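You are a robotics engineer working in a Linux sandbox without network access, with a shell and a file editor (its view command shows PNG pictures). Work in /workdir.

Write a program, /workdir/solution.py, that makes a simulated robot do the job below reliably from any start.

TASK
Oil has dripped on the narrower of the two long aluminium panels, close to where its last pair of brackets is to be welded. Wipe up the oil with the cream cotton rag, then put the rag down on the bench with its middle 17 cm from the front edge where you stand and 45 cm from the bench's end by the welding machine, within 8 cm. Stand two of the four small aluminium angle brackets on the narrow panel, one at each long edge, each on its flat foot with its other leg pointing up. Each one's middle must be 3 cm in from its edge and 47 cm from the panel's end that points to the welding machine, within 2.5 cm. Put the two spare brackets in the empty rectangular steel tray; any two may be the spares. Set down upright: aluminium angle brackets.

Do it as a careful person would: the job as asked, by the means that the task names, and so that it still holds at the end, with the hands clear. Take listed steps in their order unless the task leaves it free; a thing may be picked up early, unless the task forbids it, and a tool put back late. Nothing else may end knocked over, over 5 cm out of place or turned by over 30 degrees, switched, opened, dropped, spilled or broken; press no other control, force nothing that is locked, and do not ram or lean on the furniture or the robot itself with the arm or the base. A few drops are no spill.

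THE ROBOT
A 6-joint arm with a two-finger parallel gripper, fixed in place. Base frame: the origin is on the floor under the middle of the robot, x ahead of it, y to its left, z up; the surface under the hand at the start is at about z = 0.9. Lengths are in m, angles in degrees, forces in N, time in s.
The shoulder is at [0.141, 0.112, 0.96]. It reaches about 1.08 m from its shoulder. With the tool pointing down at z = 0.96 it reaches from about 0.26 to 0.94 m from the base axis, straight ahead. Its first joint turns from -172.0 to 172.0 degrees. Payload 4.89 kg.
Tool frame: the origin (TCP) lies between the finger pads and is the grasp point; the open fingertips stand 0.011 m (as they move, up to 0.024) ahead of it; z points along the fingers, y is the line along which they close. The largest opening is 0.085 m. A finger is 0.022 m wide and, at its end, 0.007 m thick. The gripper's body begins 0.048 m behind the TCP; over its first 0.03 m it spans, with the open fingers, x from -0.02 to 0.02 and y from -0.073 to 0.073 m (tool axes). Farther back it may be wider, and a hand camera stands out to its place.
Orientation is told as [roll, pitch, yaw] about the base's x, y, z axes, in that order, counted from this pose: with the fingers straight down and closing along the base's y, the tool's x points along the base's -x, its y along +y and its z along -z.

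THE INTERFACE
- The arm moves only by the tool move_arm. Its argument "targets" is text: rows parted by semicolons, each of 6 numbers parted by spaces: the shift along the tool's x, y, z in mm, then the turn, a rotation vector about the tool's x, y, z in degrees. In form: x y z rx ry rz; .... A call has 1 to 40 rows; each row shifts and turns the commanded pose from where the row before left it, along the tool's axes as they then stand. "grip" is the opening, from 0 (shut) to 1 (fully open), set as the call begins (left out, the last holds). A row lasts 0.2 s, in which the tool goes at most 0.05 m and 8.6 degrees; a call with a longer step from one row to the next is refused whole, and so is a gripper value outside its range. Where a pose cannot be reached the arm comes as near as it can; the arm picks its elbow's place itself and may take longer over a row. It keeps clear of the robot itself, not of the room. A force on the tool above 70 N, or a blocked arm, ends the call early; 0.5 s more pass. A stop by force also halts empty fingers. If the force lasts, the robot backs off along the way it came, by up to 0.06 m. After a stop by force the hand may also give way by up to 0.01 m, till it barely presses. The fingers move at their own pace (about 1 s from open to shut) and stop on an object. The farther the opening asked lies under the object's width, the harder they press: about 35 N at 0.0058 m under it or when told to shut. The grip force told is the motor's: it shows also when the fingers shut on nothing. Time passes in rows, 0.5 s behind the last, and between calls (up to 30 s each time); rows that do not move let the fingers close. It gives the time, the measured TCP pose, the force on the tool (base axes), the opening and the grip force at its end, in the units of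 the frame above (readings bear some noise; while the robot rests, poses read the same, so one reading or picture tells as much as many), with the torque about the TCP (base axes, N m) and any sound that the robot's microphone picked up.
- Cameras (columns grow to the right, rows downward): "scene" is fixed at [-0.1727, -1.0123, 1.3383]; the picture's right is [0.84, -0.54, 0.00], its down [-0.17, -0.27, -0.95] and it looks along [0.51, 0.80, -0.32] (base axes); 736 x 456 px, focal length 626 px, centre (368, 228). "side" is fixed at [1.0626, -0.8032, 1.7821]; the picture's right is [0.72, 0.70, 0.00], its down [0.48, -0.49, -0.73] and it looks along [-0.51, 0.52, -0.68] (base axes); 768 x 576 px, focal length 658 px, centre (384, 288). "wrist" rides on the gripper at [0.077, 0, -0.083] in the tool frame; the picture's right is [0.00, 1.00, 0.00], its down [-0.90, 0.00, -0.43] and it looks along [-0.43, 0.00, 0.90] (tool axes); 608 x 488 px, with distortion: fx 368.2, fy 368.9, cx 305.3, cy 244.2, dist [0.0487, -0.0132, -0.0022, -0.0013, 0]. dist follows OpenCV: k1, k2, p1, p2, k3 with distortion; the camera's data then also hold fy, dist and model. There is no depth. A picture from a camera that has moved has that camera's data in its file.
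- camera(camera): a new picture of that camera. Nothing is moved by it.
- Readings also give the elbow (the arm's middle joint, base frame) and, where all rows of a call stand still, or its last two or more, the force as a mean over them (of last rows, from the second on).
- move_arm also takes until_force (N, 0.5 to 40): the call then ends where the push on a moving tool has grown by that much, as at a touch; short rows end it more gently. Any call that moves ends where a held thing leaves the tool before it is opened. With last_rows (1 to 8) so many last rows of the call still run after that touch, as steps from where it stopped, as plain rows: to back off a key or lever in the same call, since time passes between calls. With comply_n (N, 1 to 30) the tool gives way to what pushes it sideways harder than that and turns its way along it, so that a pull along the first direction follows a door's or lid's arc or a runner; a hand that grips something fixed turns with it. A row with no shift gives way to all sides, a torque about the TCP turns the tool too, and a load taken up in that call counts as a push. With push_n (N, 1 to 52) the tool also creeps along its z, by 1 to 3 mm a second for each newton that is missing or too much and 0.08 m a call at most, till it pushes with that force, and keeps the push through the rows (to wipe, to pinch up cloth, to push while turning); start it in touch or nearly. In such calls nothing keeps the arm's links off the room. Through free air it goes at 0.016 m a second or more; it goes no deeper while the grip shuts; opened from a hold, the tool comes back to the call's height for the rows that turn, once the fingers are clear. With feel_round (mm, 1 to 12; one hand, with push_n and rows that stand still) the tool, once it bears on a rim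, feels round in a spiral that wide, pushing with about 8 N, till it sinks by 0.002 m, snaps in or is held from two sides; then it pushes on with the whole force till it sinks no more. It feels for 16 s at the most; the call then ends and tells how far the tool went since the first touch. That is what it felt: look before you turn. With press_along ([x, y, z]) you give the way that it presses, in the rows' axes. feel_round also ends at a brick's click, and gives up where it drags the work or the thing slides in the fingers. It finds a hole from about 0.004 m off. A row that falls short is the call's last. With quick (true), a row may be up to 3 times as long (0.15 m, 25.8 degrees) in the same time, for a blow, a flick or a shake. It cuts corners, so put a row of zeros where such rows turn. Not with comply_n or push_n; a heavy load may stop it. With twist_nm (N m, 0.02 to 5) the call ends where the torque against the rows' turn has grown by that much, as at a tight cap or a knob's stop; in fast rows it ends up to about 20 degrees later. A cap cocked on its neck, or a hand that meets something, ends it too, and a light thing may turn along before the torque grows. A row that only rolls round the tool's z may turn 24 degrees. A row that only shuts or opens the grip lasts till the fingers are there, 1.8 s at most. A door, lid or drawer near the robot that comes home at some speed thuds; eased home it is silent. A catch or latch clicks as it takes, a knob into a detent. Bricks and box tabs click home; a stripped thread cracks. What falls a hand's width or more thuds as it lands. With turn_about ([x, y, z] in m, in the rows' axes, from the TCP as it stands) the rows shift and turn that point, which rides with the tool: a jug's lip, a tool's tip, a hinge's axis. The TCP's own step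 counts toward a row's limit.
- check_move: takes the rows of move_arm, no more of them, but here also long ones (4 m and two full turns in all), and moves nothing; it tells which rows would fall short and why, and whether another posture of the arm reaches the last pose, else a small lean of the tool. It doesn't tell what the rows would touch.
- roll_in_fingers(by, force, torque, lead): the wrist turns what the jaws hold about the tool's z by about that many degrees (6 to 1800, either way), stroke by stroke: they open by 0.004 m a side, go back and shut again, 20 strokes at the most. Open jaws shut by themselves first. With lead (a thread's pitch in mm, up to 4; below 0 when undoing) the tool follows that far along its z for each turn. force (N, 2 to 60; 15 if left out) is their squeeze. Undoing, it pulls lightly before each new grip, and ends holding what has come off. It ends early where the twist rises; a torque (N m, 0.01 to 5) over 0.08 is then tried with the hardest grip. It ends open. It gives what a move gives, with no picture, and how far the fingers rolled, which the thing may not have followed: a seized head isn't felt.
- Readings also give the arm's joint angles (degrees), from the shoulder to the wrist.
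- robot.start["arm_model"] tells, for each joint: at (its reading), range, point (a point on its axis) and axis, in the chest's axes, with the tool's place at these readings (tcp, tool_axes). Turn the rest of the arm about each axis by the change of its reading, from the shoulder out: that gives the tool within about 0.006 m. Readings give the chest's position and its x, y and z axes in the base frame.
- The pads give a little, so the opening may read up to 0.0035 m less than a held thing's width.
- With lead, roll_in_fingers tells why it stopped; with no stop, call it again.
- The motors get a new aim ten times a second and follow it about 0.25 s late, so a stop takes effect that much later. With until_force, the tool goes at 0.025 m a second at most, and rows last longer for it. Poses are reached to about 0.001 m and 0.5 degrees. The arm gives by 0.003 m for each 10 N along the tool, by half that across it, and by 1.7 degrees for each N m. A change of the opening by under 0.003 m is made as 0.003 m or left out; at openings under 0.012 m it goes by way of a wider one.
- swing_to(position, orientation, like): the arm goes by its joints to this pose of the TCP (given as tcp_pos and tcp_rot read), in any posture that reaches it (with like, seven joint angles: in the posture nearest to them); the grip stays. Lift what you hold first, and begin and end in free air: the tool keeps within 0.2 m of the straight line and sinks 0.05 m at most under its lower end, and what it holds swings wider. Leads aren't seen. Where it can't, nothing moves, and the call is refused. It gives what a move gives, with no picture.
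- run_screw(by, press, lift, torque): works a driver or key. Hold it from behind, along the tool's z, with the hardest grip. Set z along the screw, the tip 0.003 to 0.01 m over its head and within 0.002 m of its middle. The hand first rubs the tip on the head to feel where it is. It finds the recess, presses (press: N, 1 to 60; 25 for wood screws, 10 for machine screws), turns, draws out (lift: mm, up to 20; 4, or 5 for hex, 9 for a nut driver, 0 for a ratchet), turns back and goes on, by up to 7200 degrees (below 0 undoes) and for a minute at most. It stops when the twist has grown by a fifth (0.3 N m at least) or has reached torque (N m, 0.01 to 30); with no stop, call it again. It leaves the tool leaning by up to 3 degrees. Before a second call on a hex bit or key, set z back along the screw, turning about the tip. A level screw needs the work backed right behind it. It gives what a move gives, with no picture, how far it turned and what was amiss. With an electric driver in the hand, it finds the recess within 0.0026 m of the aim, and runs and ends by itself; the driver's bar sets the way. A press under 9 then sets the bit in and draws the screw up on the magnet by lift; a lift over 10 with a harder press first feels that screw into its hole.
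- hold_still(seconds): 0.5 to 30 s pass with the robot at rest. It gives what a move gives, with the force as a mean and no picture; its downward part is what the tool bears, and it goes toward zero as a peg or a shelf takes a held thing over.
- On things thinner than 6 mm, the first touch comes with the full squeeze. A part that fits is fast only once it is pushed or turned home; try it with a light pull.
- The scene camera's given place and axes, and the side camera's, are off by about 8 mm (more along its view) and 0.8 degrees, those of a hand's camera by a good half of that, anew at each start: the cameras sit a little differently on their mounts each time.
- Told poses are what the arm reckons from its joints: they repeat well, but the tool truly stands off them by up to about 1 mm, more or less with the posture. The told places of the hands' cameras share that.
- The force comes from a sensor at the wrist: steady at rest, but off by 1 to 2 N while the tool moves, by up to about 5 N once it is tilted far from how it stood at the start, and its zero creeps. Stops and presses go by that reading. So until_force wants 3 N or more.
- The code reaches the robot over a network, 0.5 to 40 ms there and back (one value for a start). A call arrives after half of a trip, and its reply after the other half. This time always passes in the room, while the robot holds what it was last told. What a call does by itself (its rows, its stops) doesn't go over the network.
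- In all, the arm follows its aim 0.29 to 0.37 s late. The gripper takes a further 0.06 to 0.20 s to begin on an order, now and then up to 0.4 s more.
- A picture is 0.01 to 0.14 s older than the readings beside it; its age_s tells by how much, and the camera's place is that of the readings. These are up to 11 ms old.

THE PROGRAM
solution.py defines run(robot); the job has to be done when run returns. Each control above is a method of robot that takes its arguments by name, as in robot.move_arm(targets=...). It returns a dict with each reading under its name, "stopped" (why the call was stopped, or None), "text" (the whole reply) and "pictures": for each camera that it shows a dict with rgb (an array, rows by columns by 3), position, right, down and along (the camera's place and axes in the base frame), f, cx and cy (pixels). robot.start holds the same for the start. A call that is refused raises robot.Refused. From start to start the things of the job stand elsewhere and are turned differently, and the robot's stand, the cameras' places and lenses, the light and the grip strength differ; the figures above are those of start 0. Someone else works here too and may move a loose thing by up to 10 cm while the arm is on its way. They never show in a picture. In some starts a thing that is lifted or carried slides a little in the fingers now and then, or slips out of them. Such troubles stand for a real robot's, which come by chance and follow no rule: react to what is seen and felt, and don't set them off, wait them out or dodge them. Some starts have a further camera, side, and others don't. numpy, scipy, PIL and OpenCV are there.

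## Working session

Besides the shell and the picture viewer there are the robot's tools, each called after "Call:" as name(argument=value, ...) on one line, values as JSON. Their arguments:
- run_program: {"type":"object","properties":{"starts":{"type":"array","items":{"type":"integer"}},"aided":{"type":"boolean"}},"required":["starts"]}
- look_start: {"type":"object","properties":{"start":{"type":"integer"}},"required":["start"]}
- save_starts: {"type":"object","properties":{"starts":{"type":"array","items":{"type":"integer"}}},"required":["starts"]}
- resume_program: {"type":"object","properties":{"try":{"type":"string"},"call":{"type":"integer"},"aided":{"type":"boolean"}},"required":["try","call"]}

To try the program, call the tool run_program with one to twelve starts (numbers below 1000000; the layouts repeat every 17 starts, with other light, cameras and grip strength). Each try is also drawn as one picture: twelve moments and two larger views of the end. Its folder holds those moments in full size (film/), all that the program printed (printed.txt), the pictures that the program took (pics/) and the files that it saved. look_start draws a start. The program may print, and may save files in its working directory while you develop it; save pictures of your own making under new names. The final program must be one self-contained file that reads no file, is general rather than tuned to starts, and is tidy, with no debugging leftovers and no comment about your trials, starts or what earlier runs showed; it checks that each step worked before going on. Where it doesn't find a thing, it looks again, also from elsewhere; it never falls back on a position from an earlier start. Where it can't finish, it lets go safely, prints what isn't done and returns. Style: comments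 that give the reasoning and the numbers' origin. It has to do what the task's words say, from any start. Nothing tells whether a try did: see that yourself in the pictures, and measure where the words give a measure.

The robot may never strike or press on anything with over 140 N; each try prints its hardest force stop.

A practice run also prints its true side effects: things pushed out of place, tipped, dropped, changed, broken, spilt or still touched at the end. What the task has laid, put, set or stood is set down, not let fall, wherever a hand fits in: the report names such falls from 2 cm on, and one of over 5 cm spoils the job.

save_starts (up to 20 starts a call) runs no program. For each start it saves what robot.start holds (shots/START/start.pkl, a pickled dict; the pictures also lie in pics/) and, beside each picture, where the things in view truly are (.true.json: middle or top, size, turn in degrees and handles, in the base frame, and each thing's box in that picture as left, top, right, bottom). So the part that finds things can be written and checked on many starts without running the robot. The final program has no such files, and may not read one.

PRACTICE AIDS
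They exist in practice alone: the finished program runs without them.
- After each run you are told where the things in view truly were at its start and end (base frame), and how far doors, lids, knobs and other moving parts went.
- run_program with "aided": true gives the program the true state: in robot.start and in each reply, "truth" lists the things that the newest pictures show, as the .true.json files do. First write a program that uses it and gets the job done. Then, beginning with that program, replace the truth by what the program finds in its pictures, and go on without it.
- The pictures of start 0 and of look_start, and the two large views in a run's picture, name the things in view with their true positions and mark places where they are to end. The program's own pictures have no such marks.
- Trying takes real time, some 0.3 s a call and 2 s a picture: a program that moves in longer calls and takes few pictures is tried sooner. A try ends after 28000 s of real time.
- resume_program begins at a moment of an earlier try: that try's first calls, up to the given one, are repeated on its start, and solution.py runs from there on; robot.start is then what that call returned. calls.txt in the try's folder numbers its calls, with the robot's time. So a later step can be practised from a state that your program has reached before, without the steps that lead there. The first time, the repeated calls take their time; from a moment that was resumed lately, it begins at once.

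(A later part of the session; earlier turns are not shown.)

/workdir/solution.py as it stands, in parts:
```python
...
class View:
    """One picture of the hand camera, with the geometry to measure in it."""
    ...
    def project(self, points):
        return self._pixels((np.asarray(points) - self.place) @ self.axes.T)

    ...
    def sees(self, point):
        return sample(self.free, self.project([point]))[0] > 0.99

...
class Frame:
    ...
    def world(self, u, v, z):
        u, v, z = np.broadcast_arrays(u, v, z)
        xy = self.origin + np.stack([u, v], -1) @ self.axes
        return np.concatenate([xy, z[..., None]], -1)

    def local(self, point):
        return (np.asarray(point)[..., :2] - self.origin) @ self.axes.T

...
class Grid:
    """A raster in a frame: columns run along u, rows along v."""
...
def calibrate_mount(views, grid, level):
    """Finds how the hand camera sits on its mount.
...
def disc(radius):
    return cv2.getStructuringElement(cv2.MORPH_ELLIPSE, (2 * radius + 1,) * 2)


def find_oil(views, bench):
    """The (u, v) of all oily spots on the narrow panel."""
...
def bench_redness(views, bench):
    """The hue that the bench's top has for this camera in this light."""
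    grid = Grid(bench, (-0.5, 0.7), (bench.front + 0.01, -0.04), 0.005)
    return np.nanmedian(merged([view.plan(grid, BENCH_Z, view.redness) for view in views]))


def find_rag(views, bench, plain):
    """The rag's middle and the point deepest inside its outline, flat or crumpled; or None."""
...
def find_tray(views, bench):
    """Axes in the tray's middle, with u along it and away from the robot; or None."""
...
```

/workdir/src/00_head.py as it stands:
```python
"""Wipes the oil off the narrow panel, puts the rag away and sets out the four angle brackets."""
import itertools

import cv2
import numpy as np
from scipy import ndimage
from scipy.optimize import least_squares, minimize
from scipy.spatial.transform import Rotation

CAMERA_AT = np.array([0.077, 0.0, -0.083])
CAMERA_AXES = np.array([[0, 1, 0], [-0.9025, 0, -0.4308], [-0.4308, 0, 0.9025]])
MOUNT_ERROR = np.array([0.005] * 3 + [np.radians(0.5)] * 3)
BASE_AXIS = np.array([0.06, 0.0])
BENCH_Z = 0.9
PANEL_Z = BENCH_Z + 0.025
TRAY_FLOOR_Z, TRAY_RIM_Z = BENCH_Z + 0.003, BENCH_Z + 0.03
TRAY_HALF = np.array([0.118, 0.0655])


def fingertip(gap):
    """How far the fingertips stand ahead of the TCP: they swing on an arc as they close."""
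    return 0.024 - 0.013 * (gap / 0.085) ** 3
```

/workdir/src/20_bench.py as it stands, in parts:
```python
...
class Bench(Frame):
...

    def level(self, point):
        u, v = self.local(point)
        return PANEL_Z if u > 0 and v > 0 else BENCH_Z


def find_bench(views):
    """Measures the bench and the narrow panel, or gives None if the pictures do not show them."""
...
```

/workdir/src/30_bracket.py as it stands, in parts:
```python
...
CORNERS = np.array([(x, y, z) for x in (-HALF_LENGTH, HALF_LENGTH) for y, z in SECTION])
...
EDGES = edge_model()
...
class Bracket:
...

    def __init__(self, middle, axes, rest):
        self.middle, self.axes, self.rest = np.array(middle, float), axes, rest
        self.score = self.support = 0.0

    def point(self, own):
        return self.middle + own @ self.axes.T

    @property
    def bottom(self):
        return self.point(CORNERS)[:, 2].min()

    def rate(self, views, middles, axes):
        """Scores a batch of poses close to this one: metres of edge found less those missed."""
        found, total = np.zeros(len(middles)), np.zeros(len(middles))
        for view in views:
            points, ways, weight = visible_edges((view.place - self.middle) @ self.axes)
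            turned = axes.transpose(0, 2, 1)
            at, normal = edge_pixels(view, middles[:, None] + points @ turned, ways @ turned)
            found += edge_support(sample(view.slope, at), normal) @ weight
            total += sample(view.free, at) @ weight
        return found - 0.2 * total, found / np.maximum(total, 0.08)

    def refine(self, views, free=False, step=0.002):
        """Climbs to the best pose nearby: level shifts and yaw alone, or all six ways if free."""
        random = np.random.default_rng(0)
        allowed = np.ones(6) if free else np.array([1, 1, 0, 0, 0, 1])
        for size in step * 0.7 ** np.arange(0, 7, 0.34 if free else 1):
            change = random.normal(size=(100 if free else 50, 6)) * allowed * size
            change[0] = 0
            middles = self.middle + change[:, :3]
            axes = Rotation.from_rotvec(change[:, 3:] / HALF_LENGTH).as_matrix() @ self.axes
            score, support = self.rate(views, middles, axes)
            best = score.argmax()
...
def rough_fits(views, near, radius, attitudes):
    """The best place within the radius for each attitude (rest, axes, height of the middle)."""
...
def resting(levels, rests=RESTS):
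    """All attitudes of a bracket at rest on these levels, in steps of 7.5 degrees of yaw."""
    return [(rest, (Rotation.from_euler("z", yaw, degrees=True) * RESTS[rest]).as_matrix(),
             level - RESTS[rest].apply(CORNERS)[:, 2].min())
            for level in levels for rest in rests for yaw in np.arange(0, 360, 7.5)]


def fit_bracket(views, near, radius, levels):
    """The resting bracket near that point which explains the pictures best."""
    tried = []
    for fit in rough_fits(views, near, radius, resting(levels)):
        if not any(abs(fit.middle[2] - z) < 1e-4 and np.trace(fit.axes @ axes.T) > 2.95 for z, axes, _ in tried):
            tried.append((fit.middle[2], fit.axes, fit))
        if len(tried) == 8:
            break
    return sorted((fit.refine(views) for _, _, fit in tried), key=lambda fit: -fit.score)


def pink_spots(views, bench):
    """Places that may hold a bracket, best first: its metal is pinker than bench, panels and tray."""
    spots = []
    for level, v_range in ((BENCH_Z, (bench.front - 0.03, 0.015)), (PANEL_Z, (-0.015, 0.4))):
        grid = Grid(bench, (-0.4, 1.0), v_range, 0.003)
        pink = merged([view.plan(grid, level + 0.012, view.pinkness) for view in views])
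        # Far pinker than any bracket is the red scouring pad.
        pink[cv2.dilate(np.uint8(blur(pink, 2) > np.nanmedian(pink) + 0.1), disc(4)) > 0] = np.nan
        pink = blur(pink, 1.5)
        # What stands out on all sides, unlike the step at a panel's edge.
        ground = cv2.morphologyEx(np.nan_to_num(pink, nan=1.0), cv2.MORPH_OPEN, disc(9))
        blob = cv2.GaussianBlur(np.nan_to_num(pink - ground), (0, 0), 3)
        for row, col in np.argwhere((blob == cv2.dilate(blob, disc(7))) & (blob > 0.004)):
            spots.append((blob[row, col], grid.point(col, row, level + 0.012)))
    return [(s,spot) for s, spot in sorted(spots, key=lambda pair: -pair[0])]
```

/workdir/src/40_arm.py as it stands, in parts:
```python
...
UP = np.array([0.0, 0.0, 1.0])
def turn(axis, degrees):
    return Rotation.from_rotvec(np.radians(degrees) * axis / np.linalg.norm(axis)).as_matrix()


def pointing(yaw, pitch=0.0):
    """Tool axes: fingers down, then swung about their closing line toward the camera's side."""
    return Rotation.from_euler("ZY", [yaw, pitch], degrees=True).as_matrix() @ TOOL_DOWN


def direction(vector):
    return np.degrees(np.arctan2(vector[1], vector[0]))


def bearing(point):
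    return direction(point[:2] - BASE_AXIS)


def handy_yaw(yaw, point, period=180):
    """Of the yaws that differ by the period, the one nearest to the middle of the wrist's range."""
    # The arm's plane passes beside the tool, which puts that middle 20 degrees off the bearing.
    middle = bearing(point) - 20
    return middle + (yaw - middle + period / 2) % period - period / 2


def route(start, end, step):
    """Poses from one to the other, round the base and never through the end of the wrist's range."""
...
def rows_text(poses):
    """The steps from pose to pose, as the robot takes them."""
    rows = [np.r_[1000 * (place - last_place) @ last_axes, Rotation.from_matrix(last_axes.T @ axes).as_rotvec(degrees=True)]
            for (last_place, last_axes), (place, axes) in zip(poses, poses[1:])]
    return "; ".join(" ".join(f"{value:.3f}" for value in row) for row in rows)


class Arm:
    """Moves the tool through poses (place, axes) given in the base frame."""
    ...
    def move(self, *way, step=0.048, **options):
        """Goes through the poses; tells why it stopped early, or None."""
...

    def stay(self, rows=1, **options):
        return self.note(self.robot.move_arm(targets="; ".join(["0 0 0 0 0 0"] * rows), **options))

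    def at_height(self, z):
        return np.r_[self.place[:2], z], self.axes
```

```bash
cd /workdir && python - <<'E'
s=open('src/40_arm.py').read()
s=s.replace('''    def stay(self''','''    def reaches(self, *way):
        poses = self.poses(way, 0.1)
        # The check takes long rows, so a few poses of the way will do.
        few = [poses[i] for i in np.linspace(0, len(poses) - 1, min(len(poses), 12)).astype(int)]
        return "fall short" not in self.robot.check_move(targets=rows_text(few))["text"]

    def stay(self''')
open('src/40_arm.py','w').write(s)
s=open('src/30_bracket.py').read()
s=s.replace('''        self.score = self.support = 0.0
''','''        self.score = self.support = self.contrast = 0.0
''')
s=s.replace('''    def rate(self''','''    @property
    def facing(self):
        """The direction in which it would have to be rolled, or across it if it is upright."""
        return direction(self.axes[:, 1 if self.rest == "upright" else 2])

    def stands_out(self, views):
        """How much pinker it is than its surroundings, which stray edges do not mimic."""
        contrasts = []
        for view in views:
            shape = np.zeros(view.free.shape, np.uint8)
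            cv2.fillConvexPoly(shape, cv2.convexHull(view.project(self.point(CORNERS)).astype(np.int32)), 1)
            around = cv2.dilate(shape, disc(8)) > cv2.dilate(shape, disc(2))
            inside, outside = (view.pinkness[mask * view.free > 0] for mask in (shape, around))
            if len(inside) and len(outside):
                contrasts.append(np.median(inside) - np.median(outside))
        return np.mean(contrasts or [0.0])

    def rate(self''')
a=s.index('def fit_bracket'); b=s.index('def pink_spots')
s=s[:a]+'''def fit_bracket(views, near, radius, levels):
    """The resting bracket near that point which explains the pictures best, or None."""
    tried = []
    for fit in rough_fits(views, near, radius, resting(levels)):
        if not any(abs(fit.middle[2] - other.middle[2]) < 1e-4 and np.trace(fit.axes @ other.axes.T) > 2.95
                   for other in tried):
            tried.append(fit)
        if len(tried) == 8:
            break
    best = max((fit.refine(views) for fit in tried), key=lambda fit: fit.score)
    best.contrast = best.stands_out(views)
    # A bracket has a support over 0.55 and a contrast over 0.017; other things fail in one of them.
    return best if best.support > 0.45 and best.contrast > 0.008 else None


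'''+s[b:].replace("[(s,spot) for s, spot in","[spot for _, spot in")+'''

def find_brackets(views, bench):
    """The four likeliest brackets in these pictures, or fewer."""
    fits = []
    for spot in pink_spots(views, bench)[:20]:
        seeing = [view for view in views if view.sees(spot)]
        fit = seeing and fit_bracket(seeing, spot, 0.018, [spot[2] - 0.012])
        if fit and any(abs(level - fit.bottom) < 0.01 for level in bench.levels_near(fit.middle)):
            fits.append(fit)
    brackets = []
    for fit in sorted(fits, key=lambda fit: -fit.support * min(fit.contrast, 0.02)):
        if all(distance(fit.middle, other.middle) > 0.022 for other in brackets):
            brackets.append(fit)
    return brackets[:4]
'''
open('src/30_bracket.py','w').write(s)
s=open('src/20_bench.py').read()
s=s.replace('''    def level(self, point):
        u, v = self.local(point)
        return PANEL_Z if u > 0 and v > 0 else BENCH_Z
''','''    def levels_near(self, point, radius=0.02):
        """The heights of what a thing within the radius could lie on."""
        inside = self.local(point).min()
        return [BENCH_Z] * bool(inside < radius) + [PANEL_Z] * bool(inside > -radius)
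''')
open('src/20_bench.py','w').write(s)
s=open('src/40_arm.py').read()
s=s.replace('''def direction(vector):
    return np.degrees(np.arctan2(vector[1], vector[0]))


''','')
open('src/40_arm.py','w').write(s)
s=open('src/00_head.py').read()
s=s.replace("from scipy.optimize import least_squares, minimize\n","from scipy.optimize import least_squares\nfrom scipy.spatial.distance import cdist\n")
s+='''

def direction(vector):
    return np.degrees(np.arctan2(vector[1], vector[0]))


def distance(a, b):
    """Level distance of two points."""
    return np.hypot(a[0] - b[0], a[1] - b[1])
'''
open('src/00_head.py','w').write(s)
E
cat > src/50_job.py <<'E'


# ---------------------------------------------------------------- the job

CLEAR_Z = 1.01  # at this height the fingertips pass over all that lies on the bench
RAG_CLEAR_Z = 1.13  # pinched in its middle, the 0.22 m rag hangs 0.16 m below the fingertips
# The line of sight that things are aimed on: 10 degrees above the camera's axis, clear of the fingers.
SIGHT = np.array([-np.sin(np.radians(15.5)), 0, np.cos(np.radians(15.5))])

# Grips from above, in the bracket's axes: the closing line, where the fingertips go, the thickness there.
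# On a plate they stay 9 mm above the support, clear of the other plate; on the ends, 3 mm.
GRIPS = {"upright": [(1, (0, 0.0095, -0.0045), 0.006), (0, (0, 0.001, -0.0105), 0.05)],
         "on its leg": [(2, (0, 0, -0.012), 0.003), (0, (0, 0.0075, -0.004), 0.05)],
         "heel up": [(0, (0, -0.0023, -0.0033), 0.05)],
         "on one end": [(1, (-0.01, 0.0095, 0.005), 0.006)],
         "on the other end": [(1, (0.01, 0.0095, 0.005), 0.006)]}
# Grips that stand a bracket up: fingertips and thickness as above, and the tool's pitch before and after.
# They leave it leaning by 8 degrees from its leg and by 41 from heel up; it settles from 30 and 60.
RIGHTING = {"on its leg": ((0, 0.0015, -0.0095), 0.05, -25, 50),
            "heel up": ((0, -0.0002, -0.0105), 0.05, -35, 55),
            "on one end": ((-0.011, 0.0095, 0.003), 0.006, -38, 52),
            "on the other end": ((0.011, 0.0095, 0.003), 0.006, -38, 52)}


class Mishap(Exception):
    """A step has not worked out. The job looks again and goes on from what it finds."""


class Job:
    def __init__(self, robot):
        self.robot, self.arm = robot, Arm(robot)
        self.mount = self.bench = self.plain = self.tray = self.rag = None
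        self.brackets = []
        self.holding = False

    # ------------------------------------------------------------ moving and looking

    def within_reach(self, target, axes, offset, most):
        """The pose at this offset (tool axes) from the target, leaning outward as far as the arm needs."""
        # The arm is most at ease 0.3 m ahead of the base, toward the bench.
        hub = BASE_AXIS + 0.3 * self.bench.axes[1] if self.bench else BASE_AXIS
        for lean in range(0, most + 1, 5):
            leaning = turn(np.cross(np.r_[target[:2] - hub, 0], UP), lean) @ axes
            pose = target + leaning @ offset, leaning
            if self.arm.reaches(pose):
                break
        return pose

    def rise(self, z=CLEAR_Z):
        if self.arm.place[2] < z - 0.005:
            self.arm.move(self.arm.at_height(z))

    def look(self, target, reach, yaw=None, pitch=15):
        """A picture of the target from that far away; at a pitch of 15 it is seen from straight above."""
        self.rise()
        axes = pointing(bearing(target) if yaw is None else yaw, pitch)
        self.arm.move(self.within_reach(target, axes, -reach * SIGHT - CAMERA_AT, 40), grip=1)
        return View(self.robot.camera(camera="wrist")["pictures"]["wrist"], self.arm.gap, self.mount)

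    def must(self, stopped):
        if stopped:
            raise Mishap(stopped)

    def touch_down(self, z, force):
        """Sinks until something bears against the hand; False if nothing has by that height."""
        stopped = self.arm.move(self.arm.at_height(z), until_force=force) or ""
        if "left the tool" in stopped:
            raise Mishap(stopped)
        return "force" in stopped

    def release(self, opening):
        self.arm.stay(grip=opening / 0.085)
        self.holding = False
        self.rise()

    def let_go(self):
        """Frees the hand after a mishap. What it still holds is set down first."""
        if self.holding and self.arm.gap > 0.0008:
            self.arm.move(self.arm.at_height(BENCH_Z + 0.02), until_force=3)
        self.release(min(self.arm.gap + 0.02, 0.085))

    # ------------------------------------------------------------ the bench

    def measure_bench(self):
        """Finds the panel and the bench's edges, and on the way how the hand camera is mounted."""
        views = []
        for bearings in ((20, -15, -50, -80), (3, -33, -66), (55, 90)):
            views += [self.look(np.r_[BASE_AXIS, BENCH_Z] + turn(UP, angle) @ [0.52, 0, 0], 0.52, pitch=8)
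                      for angle in bearings]
            self.bench = bench = find_bench(views)
            if bench:
                break
        else:
            return False
        across = direction(bench.axes[1])
        # The bench's end should lie a little less than 0.6 m beyond the panel's.
        views.append(self.look(bench.world(-0.5, bench.front + 0.08, BENCH_Z), 0.45))
        views += [self.look(bench.world(u, bench.width / 2, PANEL_Z), 0.33, across) for u in (0.05, 0.4)]
        # Only pictures of one patch from opposite sides and two heights tell a shift of the camera from a tilt.
        patch = bench.world(0.26, bench.front / 2, BENCH_Z)
        views += [self.look(patch, reach, bearing(patch) + yaw)
                  for reach, yaw in ((0.38, 70), (0.22, 70), (0.22, -20), (0.22, -110), (0.38, -110))]
        self.mount = calibrate_mount(views, Grid(bench, (-0.45, 0.75), (bench.front + 0.01, -0.04), 0.002), BENCH_Z)
        views = [View(view.picture, view.gap, self.mount) for view in views]
        for u, turned in ((-0.5, 40), (-0.7, 0), (-0.35, -30), (None, None)):
            self.bench = bench = find_bench(views) or bench
            if bench.end is not None or u is None:
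                break
            corner = bench.world(u, bench.front + 0.04, BENCH_Z)
            views.append(self.look(corner, 0.4, bearing(corner) + turned))
        self.plain = bench_redness(views, bench)
        self.rag = find_rag(views, bench, self.plain)
        return bench.end is not None

    # ------------------------------------------------------------ oil and rag

    def look_for_oil(self):
        bench = self.bench
        # Two angles, as a lamp's reflection can hide oil from one of them.
        views = [self.look(bench.world(u, bench.width / 2, PANEL_Z), 0.3, direction(bench.axes[1]), pitch)
                 for u, pitch in ((0.27, 15), (0.47, 0))]
        return find_oil(views, bench)

    def look_for_rag(self, near):
        """Looks there first and then all over, until two looks running find it in one place."""
        bench = self.bench
        others = [bench.world(u, v, BENCH_Z) for u in (0.1, 0.35, -0.15, 0.6) for v in (bench.front / 2, 0.05)]
        for target in [near] + others:
            for _ in range(4):
                self.rag = find_rag([self.look(target, 0.33)], bench, self.plain)
                if not self.rag:
                    break
                if distance(self.rag[0], target) < 0.025:
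                    return
                target = self.rag[0]

    @property
    def rag_goal(self):
        return self.bench.world(self.bench.end + 0.45, self.bench.front + 0.17, BENCH_Z)

    def rag_is_away(self):
        # The task allows 0.08 m; the rest is margin for the middle of a crumpled cloth.
        return bool(self.rag) and distance(self.rag[0], self.rag_goal) < 0.05

    def take_rag(self):
        """Pinches up a fold: the fingers bear on the cloth while they close."""
        arm, spot = self.arm, self.rag[1]
        level = self.bench.levels_near(spot, 0.04)[-1]
        axes = pointing(direction(self.bench.axes[1]))
        self.must(arm.move((np.r_[spot[:2], level + 0.12], axes), (np.r_[spot[:2], level + 0.07], axes), grip=0.7))
        if not self.touch_down(level + 0.01, 4):
            raise Mishap("no touch on the rag")
        self.holding = True
        arm.stay(8, grip=0, push_n=6)
        self.must(arm.move(arm.at_height(RAG_CLEAR_Z)))
        # Folded cloth keeps the fingers about 2 mm apart.
        if arm.gap < 0.0008:
            raise Mishap("the fingers did not catch the rag")

    def lower_rag(self, point):
        """Takes the hanging rag over the point and bunches it up under the fingers there."""
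        arm = self.arm
        place, axes = self.within_reach(np.r_[point[:2], RAG_CLEAR_Z], arm.axes, np.zeros(3), 20)
        self.must(arm.move(arm.at_height(RAG_CLEAR_Z), (place, axes), (point + 0.05 * UP, axes)))
        if not self.touch_down(point[2] + 0.012, 4):
            raise Mishap("no touch under the rag")

    def wipe(self, oil):
        """Rubs to and fro over the oil and a little beyond it."""
        arm, bench = self.arm, self.bench
        (u0, v0), (u1, v1) = oil.min(0), oil.max(0)
        # The wad under the fingertips is about 22 mm wide, so lanes 15 mm apart overlap.
        lanes = np.linspace(v0, v1, int((v1 - v0) / 0.015) + 2).clip(0.015, bench.width - 0.015)
        turns = [(u, v) for i, v in enumerate(lanes) for u in (u0 - 0.03, u1 + 0.03)[::(-1) ** i]]
        self.lower_rag(bench.world(*turns[0], PANEL_Z))
        self.must(arm.move(*[(bench.world(u, v, arm.place[2]), arm.axes) for u, v in turns[1:]], step=0.027, push_n=8))

    def clean_panel(self):
        """Wipes until no oil is to be seen and the rag lies in its place; tells whether the oil is gone."""
        oil = self.look_for_oil()
        near = self.rag[0] if self.rag else self.rag_goal
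        for _ in range(8):
            self.look_for_rag(near)
            if not self.rag or (self.rag_is_away() and not len(oil)):
                break
            try:
                self.take_rag()
                if len(oil):
                    self.wipe(oil)
                self.lower_rag(self.rag_goal)
                near = self.rag_goal
                self.release(0.05)
                oil = self.look_for_oil()
            except Mishap as mishap:
                print(f"Rag: {mishap}")
                near = np.r_[self.arm.place[:2], BENCH_Z]
                self.let_go()
        return not len(oil)

    # ------------------------------------------------------------ brackets: where they are

    def levels_near(self, point):
        if self.tray and (abs(self.tray.local(point)) < TRAY_HALF).all():
            return [TRAY_FLOOR_Z]
        return self.bench.levels_near(point)

    def survey(self):
        """Finds the tray and all four brackets anew, looking wider and from other sides if need be."""
        bench, views = self.bench, []
        strip = [(u, bench.front * 0.55) for u in (0.14, 0.34, 0.54, 0.74)]
        wider = [(-0.1, -0.1), (0.2, 0.08), (0.45, 0.2), (0.65, 0.03), (0.62, bench.front + 0.06), (0.38, bench.front + 0.06)]
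        for places, turned in ((strip + [(0.47, 0.04)], 0), (wider, -20), (strip[::-1], -70)):
            for u, v in places:
                target = bench.world(u, v, BENCH_Z)
                views.append(self.look(target, 0.36, bearing(target) + turned))
            self.tray = find_tray(views, bench)
            found = find_brackets(views, bench)
            if self.tray and len(found) == 4:
                break
        # What has not moved keeps its pose from close by. What may count as done must be seen from close by.
        known, self.brackets = self.brackets, found
        for i, bracket in enumerate(found):
            same = [old for old in known if old.close and distance(old.middle, bracket.middle) < 0.008]
            found[i] = same[0] if same else bracket
        for bracket in list(found):
            if not bracket.close and self.levels_near(bracket.middle) != [BENCH_Z]:
                try:
                    self.inspect(bracket)
                except Mishap:
                    pass

    def inspect(self, bracket, near=None):
        """Measures the bracket from close by and from two sides, and puts that in its place in the list."""
        near = bracket.middle if near is None else near
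        self.brackets.remove(bracket)
        yaw = handy_yaw(direction(bracket.axes[:, 0]), near)
        side = 60 if yaw < bearing(near) - 20 else -60
        views = [self.look(near, 0.22, yaw + side, -10), self.look(near, 0.22, yaw, 0)]
        bracket = fit_bracket(views, near, 0.027, self.levels_near(near))
        if not bracket:
            raise Mishap("a bracket is not where it was")
        bracket.close = True
        self.brackets.append(bracket)
        return bracket

    def obstacles(self, bracket):
        """Points on top of everything but this bracket that stands up from the bench."""
        u, v = np.meshgrid(np.arange(0, 1, 0.006), np.arange(0, 0.06, 0.012))
        points = [self.bench.world(u.ravel(), v.ravel(), PANEL_Z)]
        points += [other.point(EDGES[0]) for other in self.brackets if other is not bracket]
        ring = np.exp(2j * np.pi * np.arange(160) / 160)
        ring = np.c_[ring.real, ring.imag]
        if self.tray:
            points.append(self.tray.world(*(TRAY_HALF * ring / abs(ring).max(1, keepdims=True)).T, TRAY_RIM_Z))
        if self.rag:
            points.append(np.c_[self.rag[0][:2] + 0.07 * ring, np.full(len(ring), BENCH_Z + 0.04)])
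        return np.vstack(points)

    # ------------------------------------------------------------ brackets: handling

    def choose_grip(self, bracket):
        """The grip from above with most room for the fingers: fingertips, tool axes, thickness, opening."""
        obstacles, options = self.obstacles(bracket), []
        for rank, (line, tip, thickness) in enumerate(GRIPS[bracket.rest]):
            closing = bracket.axes[:, line]
            axes = pointing(handy_yaw(direction(closing) + 90, bracket.middle))
            slides = (0, -0.012, 0.012) if line and "end" not in bracket.rest else (0,)
            for play, slide in itertools.product((0.011, 0.006), slides):
                point = bracket.point(np.add(tip, [slide, 0, 0]))
                # A finger is 22 mm wide, and 15 mm thick where it comes level with the things around it.
                fingers = point + np.array([(x, side * (thickness / 2 + play + y), 0) for side in (-1, 1)
                                            for x in (-0.011, 0, 0.011) for y in (0, 0.007, 0.015)]) @ axes.T
                room = cdist(fingers[:, :2], obstacles[obstacles[:, 2] > point[2] - 0.001, :2]).min(initial=1)
                merit = min(room, 0.009) + 0.3 * play - 0.1 * abs(slide) - 0.002 * rank - 0.01 * abs(closing[2])
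                options.append((merit, (point, axes, thickness, thickness + 2 * play)))
        return max(options, key=lambda option: option[0])[1]

    def grasp(self, tip, axes, thickness, opening):
        """Closes the fingers there; tells whether what they hold is as thick as expected."""
        arm = self.arm
        self.rise()
        above = np.r_[tip[:2], CLEAR_Z - 0.03]
        place, axes = self.within_reach(above, axes, [0, 0, -fingertip(thickness)], 15)
        self.must(arm.move((place, axes), (place + tip - above + 0.03 * UP, axes), grip=opening / 0.085))
        place = place + tip - above
        if arm.move((place, axes), until_force=4):
            if arm.place[2] > place[2] + 0.008:
                raise Mishap("the fingers met something on the way down")
            arm.move(arm.at_height(arm.place[2] + 0.0015))
        arm.stay(grip=0)
        if arm.gap < 0.001:
            raise Mishap("the fingers closed on nothing")
        self.holding = True
        return abs(arm.gap + 0.0005 - thickness) < 0.0015 + 0.04 * thickness

    def carry(self, bracket, spot, facing):
        """Takes the held bracket to the spot, low over what is in the way, and sets it down by touch."""
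        arm, bench = self.arm, self.bench
        start, foot = (arm.place, arm.axes), np.r_[bracket.middle[:2], bracket.bottom]
        hang = (arm.place - foot) @ arm.axes
        yaw = direction(arm.axes[:, 1]) - 90
        axes = turn(UP, handy_yaw(yaw + facing - bracket.facing, spot) - yaw) @ arm.axes
        goal = self.within_reach(np.r_[spot[:2], TRAY_RIM_Z + 0.02], axes, hang, 10)
        # From near the front edge it first goes inward just off the bench, so that nothing can fall to the floor.
        inward = bench.front + 0.1 - bench.local(foot)[1]
        legs = [((start[0] + np.r_[inward * bench.axes[1], 0], start[1]), foot[2])] if inward > 0.02 else []
        way, obstacles = [start], self.obstacles(bracket)
        for end, lowest in legs + [(goal, TRAY_RIM_Z)]:
            track = np.array([place[:2] for place, _ in [way[-1]] + route(way[-1], end, 0.01)])
            top = obstacles[cdist(obstacles[:, :2], track).min(1) < 0.045, 2].max(initial=max(lowest, foot[2]))
            way += [(np.r_[place[:2], top + 0.014 + start[0][2] - foot[2]], turned) for place, turned in (way[-1], end)]
        self.must(arm.move(*way[1:], step=0.025))
        expected = spot[2] + start[0][2] - foot[2]
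        # A slide in the fingers shifts the touch by some millimetres; a rim or a bracket, by 25.
        if not self.touch_down(expected - 0.015, 3) or arm.place[2] > expected + 0.016:
            self.must(arm.move(*way[:0:-1], step=0.025))
            raise Mishap("the spot is not free")
        self.release(arm.gap + 0.018)
        bracket.axes = turn(UP, facing - bracket.facing) @ bracket.axes
        return self.inspect(bracket, spot + 0.013 * UP)

    def work_spot(self, bracket):
        """The place on the bench with most room for a hand that leans sideways, and the facing for that."""
        spots = self.bench.world(*np.meshgrid(np.arange(0.06, 0.42, 0.02), self.bench.front * np.array([0.4, 0.5, 0.6])),
                                 BENCH_Z).reshape(-1, 3)
        others = self.obstacles(bracket)
        others = others[self.bench.local(others)[:, 1] < -0.01]
        room = cdist(spots[:, :2], others[:, :2]).min(1, initial=1) - 0.1 * abs(self.bench.local(spots)[:, 1] - self.bench.front / 2)
        spot = spots[room.argmax()]
        return spot, bearing(spot) + 80

    def stand_up(self, bracket):
        """Turns a fallen bracket about the fingers' closing line until it settles on its foot."""
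        arm = self.arm
        tip, thickness, before, after = RIGHTING[bracket.rest]
        # This yaw has the camera on the upper side when the hand leans farthest.
        tip, yaw = bracket.point(tip), bracket.facing + 180
        if not self.grasp(tip, pointing(yaw, before), thickness, thickness + 0.022):
            raise Mishap("the bracket does not lie as it seemed to")
        lifted = np.r_[tip[:2], BENCH_Z + 0.05]
        self.must(arm.move(*[(lifted - fingertip(thickness) * axes[:, 2], axes)
                             for axes in (pointing(yaw, before), pointing(yaw, after))], step=0.025))
        self.touch_down(arm.place[2] - 0.05, 3)
        self.release(arm.gap + 0.022)
        return self.inspect(bracket)

    def serve(self, bracket, goal):
        """One step toward having this bracket upright at the goal (a spot and a facing)."""
        bracket = self.inspect(bracket)
        spot, facing = self.work_spot(bracket)
        askew = abs((bracket.facing - facing + 90) % 180 - 90)
        if bracket.rest != "upright" and distance(bracket.middle, spot) < 0.04 and askew < 30:
            self.stand_up(bracket)
        elif self.grasp(*self.choose_grip(bracket)) and bracket.rest == "upright":
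            self.carry(bracket, *goal)
        else:
            self.carry(bracket, spot, facing)

    # ------------------------------------------------------------ brackets: what goes where

    def in_tray(self, bracket):
        return (bool(self.tray) and bracket.rest == "upright"
                and (abs(self.tray.local(bracket.point(CORNERS))) < TRAY_HALF).all())

    def tray_spot(self, bracket):
        """A free spot near the tray's middle and in reach; the far one first, so that none is passed over."""
        target = self.tray.world(0.0, 0.0, TRAY_FLOOR_Z)
        self.tray = tray = find_tray([self.look(target, 0.36, handy_yaw(self.tray.yaw + 90, target))], self.bench)
        if not tray:
            raise Mishap("the tray is not where it was")
        spots = tray.world(*np.meshgrid(np.arange(-0.07, 0.071, 0.005), [-0.015, 0, 0.015]), TRAY_FLOOR_Z).reshape(-1, 3)

        def cost(spot):
            u, v = tray.local(spot)
            nearest = min([distance(spot, other.middle) for other in self.brackets if other is not bracket] + [0.065])
            # With its fingers straight down, the arm works with ease out to 0.85 m.
            return abs(u - 0.033) + 2 * abs(v) + 10 * (0.065 - nearest) + 4 * max(distance(spot, BASE_AXIS) - 0.84, 0)

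        return min(spots, key=cost), tray.yaw

    def still_to_do(self):
        """The open spots on the panel, far one first, and the brackets that are not in a right place."""
        spots, rest = [], list(self.brackets)
        for v in (self.bench.width - 0.03, 0.03):
            spot = self.bench.world(0.47, v, PANEL_Z)
            # The task allows 0.025 m; half of that is left for the error of measuring.
            there = [b for b in rest if b.rest == "upright" and np.linalg.norm(b.middle - spot - 0.0135 * UP) < 0.012]
            if there:
                rest.remove(there[0])
            else:
                spots.append(spot)
        loose = [bracket for bracket in rest if not self.in_tray(bracket)]
        return spots, rest if spots and not loose else loose

    def set_out_brackets(self):
        """Works on until a survey finds nothing more to do."""
        self.survey()
        surveyed = True
        for _ in range(36):
            spots, loose = self.still_to_do()
            if not loose or not (spots or self.tray):
                if surveyed:
                    return
                self.survey()
                surveyed = True
                continue
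            try:
                # The nearest bracket has no other in its way.
                bracket = min(loose, key=lambda b: distance(b.middle, spots[0] if spots else self.tray.origin))
                self.serve(bracket, (spots[0], direction(self.bench.axes[1])) if spots else self.tray_spot(bracket))
                surveyed = False
            except Mishap as mishap:
                print(f"Bracket: {mishap}")
                self.let_go()
                self.survey()
                surveyed = True


def run(robot):
    job = Job(robot)
    if not job.measure_bench():
        print("Not done: the bench and the narrow panel were not found.")
        return
    wiped = job.clean_panel()
    job.set_out_brackets()
    job.rise(1.15)
    print("wiped", wiped, "rag", job.rag_is_away(), "left", [len(x) for x in job.still_to_do()], len(job.brackets))
E
sed -i 's/        self.score = self.support = self.contrast = 0.0/&\n        self.close = False  # measured from close by/' src/30_bracket.py
cat > dev/wrap.py <<'E'


# ======== development wrapper
import pickle, time, traceback
_run = run
LOG = open('log.txt', 'w'); DATA = []
def log(*a): print(*a, file=LOG, flush=True)
class Spy:
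    def __init__(s, robot): s.r = robot; s.start = robot.start; s.Refused = robot.Refused; s.gap = robot.start['finger_gap']; s.n = 0; s.truth = robot.start.get('truth'); s.last = robot.start
    def check_move(s, **k): s.n += 1; return s.r.check_move(**k)
    def move_arm(s, **k):
        t0 = time.time(); r = s.r.move_arm(**k); s.n += 1; s.gap = r['finger_gap']; s.last = r
        log(s.n, 'MOVE', k['targets'].count(';') + 1, {a: round(b, 2) for a, b in k.items() if a != 'targets'}, 't', r['time'], 'real %.1f' % (time.time() - t0), r['tcp_pos'], r['tcp_rot'], 'F', r['contact_force'], 'gap', r['finger_gap'], r['grip_force'], r['stopped'] or '', r.get('sound') or '')
        return r
    def camera(s, **k):
        r = s.r.camera(**k); s.n += 1; p = r['pictures']['wrist']; s.truth = r.get('truth')
        label = [f.name for f in traceback.extract_stack()][-3]
        log(s.n, 'PIC', len(DATA), label)
        DATA.append(dict(label=label, n=s.n, cam={k: v for k, v in p.items() if k != 'rgb'}, png=cv2.imencode('.png', p['rgb'][:, :, ::-1])[1], truth=s.truth, gap=s.gap, p=np.array(s.last['tcp_pos'])))
        return r
def _desc(job, b):
    out = '%s uv %s z %.3f face %.0f sup %.2f con %.3f' % (b.rest, job.bench.local(b.middle).round(3), b.middle[2], b.facing, b.support, b.contrast)
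    T = [t for t in (job.robot.truth or []) if 'bracket' in t['name']]
    if T:
        t = min(T, key=lambda t: np.linalg.norm(t['centre'] - b.middle))
        out += ' | truth tilt %s yaw %s (%.0f) err %s' % (t['tilt'], t['yaw'], direction(b.axes[:, 0]), (1000 * (b.middle - t['centre'])).round(1))
    return out
def _wrap(name, after):
    f = getattr(Job, name)
    def g(self, *a, **k):
        log('>>', name)
        try: r = f(self, *a, **k)
        except Mishap as m: log('!!', name, m); raise
        log('<<', name, after(self, r)); return r
    setattr(Job, name, g)
_wrap('inspect', lambda j, b: _desc(j, b))
_wrap('survey', lambda j, r: ''.join('\n     ' + _desc(j, b) for b in j.brackets) + '\n     tray %s' % (j.tray and (j.tray.origin.round(3), round(j.tray.yaw)),))
_wrap('measure_bench', lambda j, r: (r, j.mount is not None and ((j.mount[:3] * 1000).round(1), np.degrees(j.mount[3:]).round(2)), j.bench and vars(j.bench)))
_wrap('look_for_oil', lambda j, o: (4 * len(o), len(o) and (o.min(0), o.max(0))))
_wrap('look_for_rag', lambda j, r: j.rag and [j.bench.local(x).round(3) for x in j.rag])
for _n in ('choose_grip', 'grasp', 'stand_up', 'carry', 'wipe', 'take_rag', 'tray_spot'): _wrap(_n, lambda j, r: str(r[2:] if isinstance(r, tuple) else r)[:40])
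def run(robot):
    t0 = time.time()
    try: globals().get('experiment', _run)(Spy(robot))
    finally:
        pickle.dump(DATA, open('data.pkl', 'wb')); print('real %.0f' % (time.time() - t0))
E
cat > dev/x_norag.py <<'E'

def experiment(robot):
    job = Job(robot)
    job.measure_bench()
    job.set_out_brackets()
    print("left", [len(x) for x in job.still_to_do()], len(job.brackets))
E
cat src/*.py dev/wrap.py > solution.py; python -c "import solution" ; rm -f log.txt; python -m pyflakes solution.py 2>&1 | head
```

```text
python3.13: No module named pyflakes
```

Call:
run_program(starts=[2,13,15], aided=true)

```text
start 2: the program ran to its end; ended at 242 s after 229 calls; force stops 0; side effects: none; picture: runs/009_start2/film.png
truly, at the start (base frame, m): cotton rag middle [0.306, -0.377, 0.901], its own corners [[0.221, -0.242, 0.901], [0.171, -0.454, 0.901], [0.384, -0.506, 0.901], [0.435, -0.294, 0.901]], 100% lying open; front strip on the welding bench top [0.339, -0.297, 0.9], turned -135.0 degrees; aluminium bracket middle [0.689, -0.075, 0.913], turned -135.0 degrees; narrow aluminium panel middle [1.494, 0.444, 0.913], turned -135.0 degrees; aluminium bracket middle [0.576, -0.143, 0.913], turned -155.0 degrees; aluminium bracket middle [0.623, -0.027, 0.913], turned 48.0 degrees; steel tray top [0.735, 0.145, 0.903], turned -85.0 degrees; aluminium bracket middle [0.423, -0.151, 0.913], turned -160.0 degrees
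truly, at the end (base frame, m): cotton rag middle [0.162, -0.525, 0.913], its own corners [[0.194, -0.481, 0.901], [0.144, -0.488, 0.901], [0.214, -0.558, 0.901], [0.184, -0.533, 0.902]], 27% lying open; front strip on the welding bench top [0.339, -0.297, 0.9], turned -135.0 degrees; aluminium bracket middle [0.798, -0.315, 0.938], turned -135.0 degrees; narrow aluminium panel middle [1.494, 0.444, 0.913], turned -135.0 degrees; aluminium bracket middle [0.735, -0.253, 0.938], turned -135.0 degrees; aluminium bracket middle [0.734, 0.18, 0.917], turned 5.0 degrees; steel tray top [0.735, 0.145, 0.903], turned -85.0 degrees; aluminium bracket middle [0.738, 0.111, 0.917], turned -175.0 degrees; steel tray middle [0.735, 0.145, 0.915], turned -85.0 degrees
wiped True rag True left [0, 0] 4
real 462

start 13: the program ran to its end; ended at 220 s after 202 calls; force stops 0; side effects: none; picture: runs/009_start13/film.png
truly, at the start (base frame, m): cotton rag middle [0.306, -0.306, 0.901], its own corners [[0.221, -0.171, 0.901], [0.171, -0.384, 0.901], [0.384, -0.436, 0.901], [0.435, -0.224, 0.901]], 100% lying open; front strip on the welding bench top [0.339, -0.226, 0.9], turned -135.0 degrees; aluminium bracket middle [0.636, -0.004, 0.913], turned -135.0 degrees; narrow aluminium panel middle [1.494, 0.515, 0.913], turned -135.0 degrees; aluminium bracket middle [0.531, -0.083, 0.913], turned -155.0 degrees; aluminium bracket middle [0.478, 0.08, 0.913], turned -76.0 degrees; steel tray top [0.791, 0.096, 0.903], turned 20.0 degrees; aluminium bracket middle [0.472, -0.117, 0.913], turned 148.0 degrees; steel tray middle [0.791, 0.096, 0.915], turned 20.0 degrees
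truly, at the end (base frame, m): cotton rag middle [0.146, -0.462, 0.911], its own corners [[0.178, -0.399, 0.904], [0.129, -0.436, 0.904], [0.2, -0.538, 0.907], [0.178, -0.454, 0.902]], 28% lying open; front strip on the welding bench top [0.339, -0.226, 0.9], turned -135.0 degrees; aluminium bracket middle [0.796, -0.245, 0.938], turned -135.0 degrees; narrow aluminium panel middle [1.494, 0.515, 0.913], turned -135.0 degrees; aluminium bracket middle [0.733, -0.185, 0.938], turned -135.0 degrees; aluminium bracket middle [0.824, 0.108, 0.917], turned -69.0 degrees; steel tray top [0.791, 0.096, 0.903], turned 20.0 degrees; aluminium bracket middle [0.763, 0.086, 0.917], turned 111.0 degrees; scriber middle [0.754, -0.517, 0.929], turned -65.0 degrees; steel tray middle [0.791, 0.096, 0.915], turned 20.0 degrees
wiped True rag True left [0, 0] 4
real 444

start 15: the program ran to its end; ended at 454 s after 426 calls; force stops 0; side effects: none; picture: runs/009_start15/film.png
truly, at the start (base frame, m): cotton rag middle [0.306, -0.377, 0.901], its own corners [[0.221, -0.242, 0.901], [0.171, -0.454, 0.901], [0.384, -0.506, 0.901], [0.435, -0.294, 0.901]], 100% lying open; front strip on the welding bench top [0.339, -0.297, 0.9], turned -135.0 degrees; aluminium bracket middle [0.69, -0.118, 0.913], turned -135.0 degrees; narrow aluminium panel middle [1.494, 0.444, 0.913], turned -135.0 degrees; aluminium bracket middle [0.515, -0.196, 0.913], turned -155.0 degrees; aluminium bracket middle [0.499, -0.102, 0.913], turned -106.0 degrees; steel tray top [0.782, 0.14, 0.903], turned 6.0 degrees; aluminium bracket middle [0.419, -0.072, 0.913], turned 81.0 degrees; steel tray middle [0.782, 0.14, 0.915], turned 6.0 degrees
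truly, at the end (base frame, m): cotton rag middle [0.164, -0.528, 0.91], its own corners [[0.176, -0.435, 0.901], [0.148, -0.488, 0.901], [0.189, -0.571, 0.907], [0.195, -0.515, 0.901]], 31% lying open; front strip on the welding bench top [0.339, -0.297, 0.9], turned -135.0 degrees; aluminium bracket middle [0.797, -0.314, 0.938], turned -136.0 degrees; narrow aluminium panel middle [1.494, 0.444, 0.913], turned -135.0 degrees; aluminium bracket middle [0.734, -0.254, 0.938], turned -135.0 degrees; aluminium bracket middle [0.817, 0.144, 0.917], turned -85.0 degrees; steel tray top [0.782, 0.14, 0.903], turned 6.0 degrees; aluminium bracket middle [0.752, 0.138, 0.917], turned 96.0 degrees; scriber middle [0.754, -0.588, 0.929], turned -65.0 degrees
Bracket: a bracket is not where it was
Bracket: the spot is not free
Bracket: the spot is not free
Bracket: a bracket is not where it was
wiped True rag True left [0, 0] 4
real 881
```

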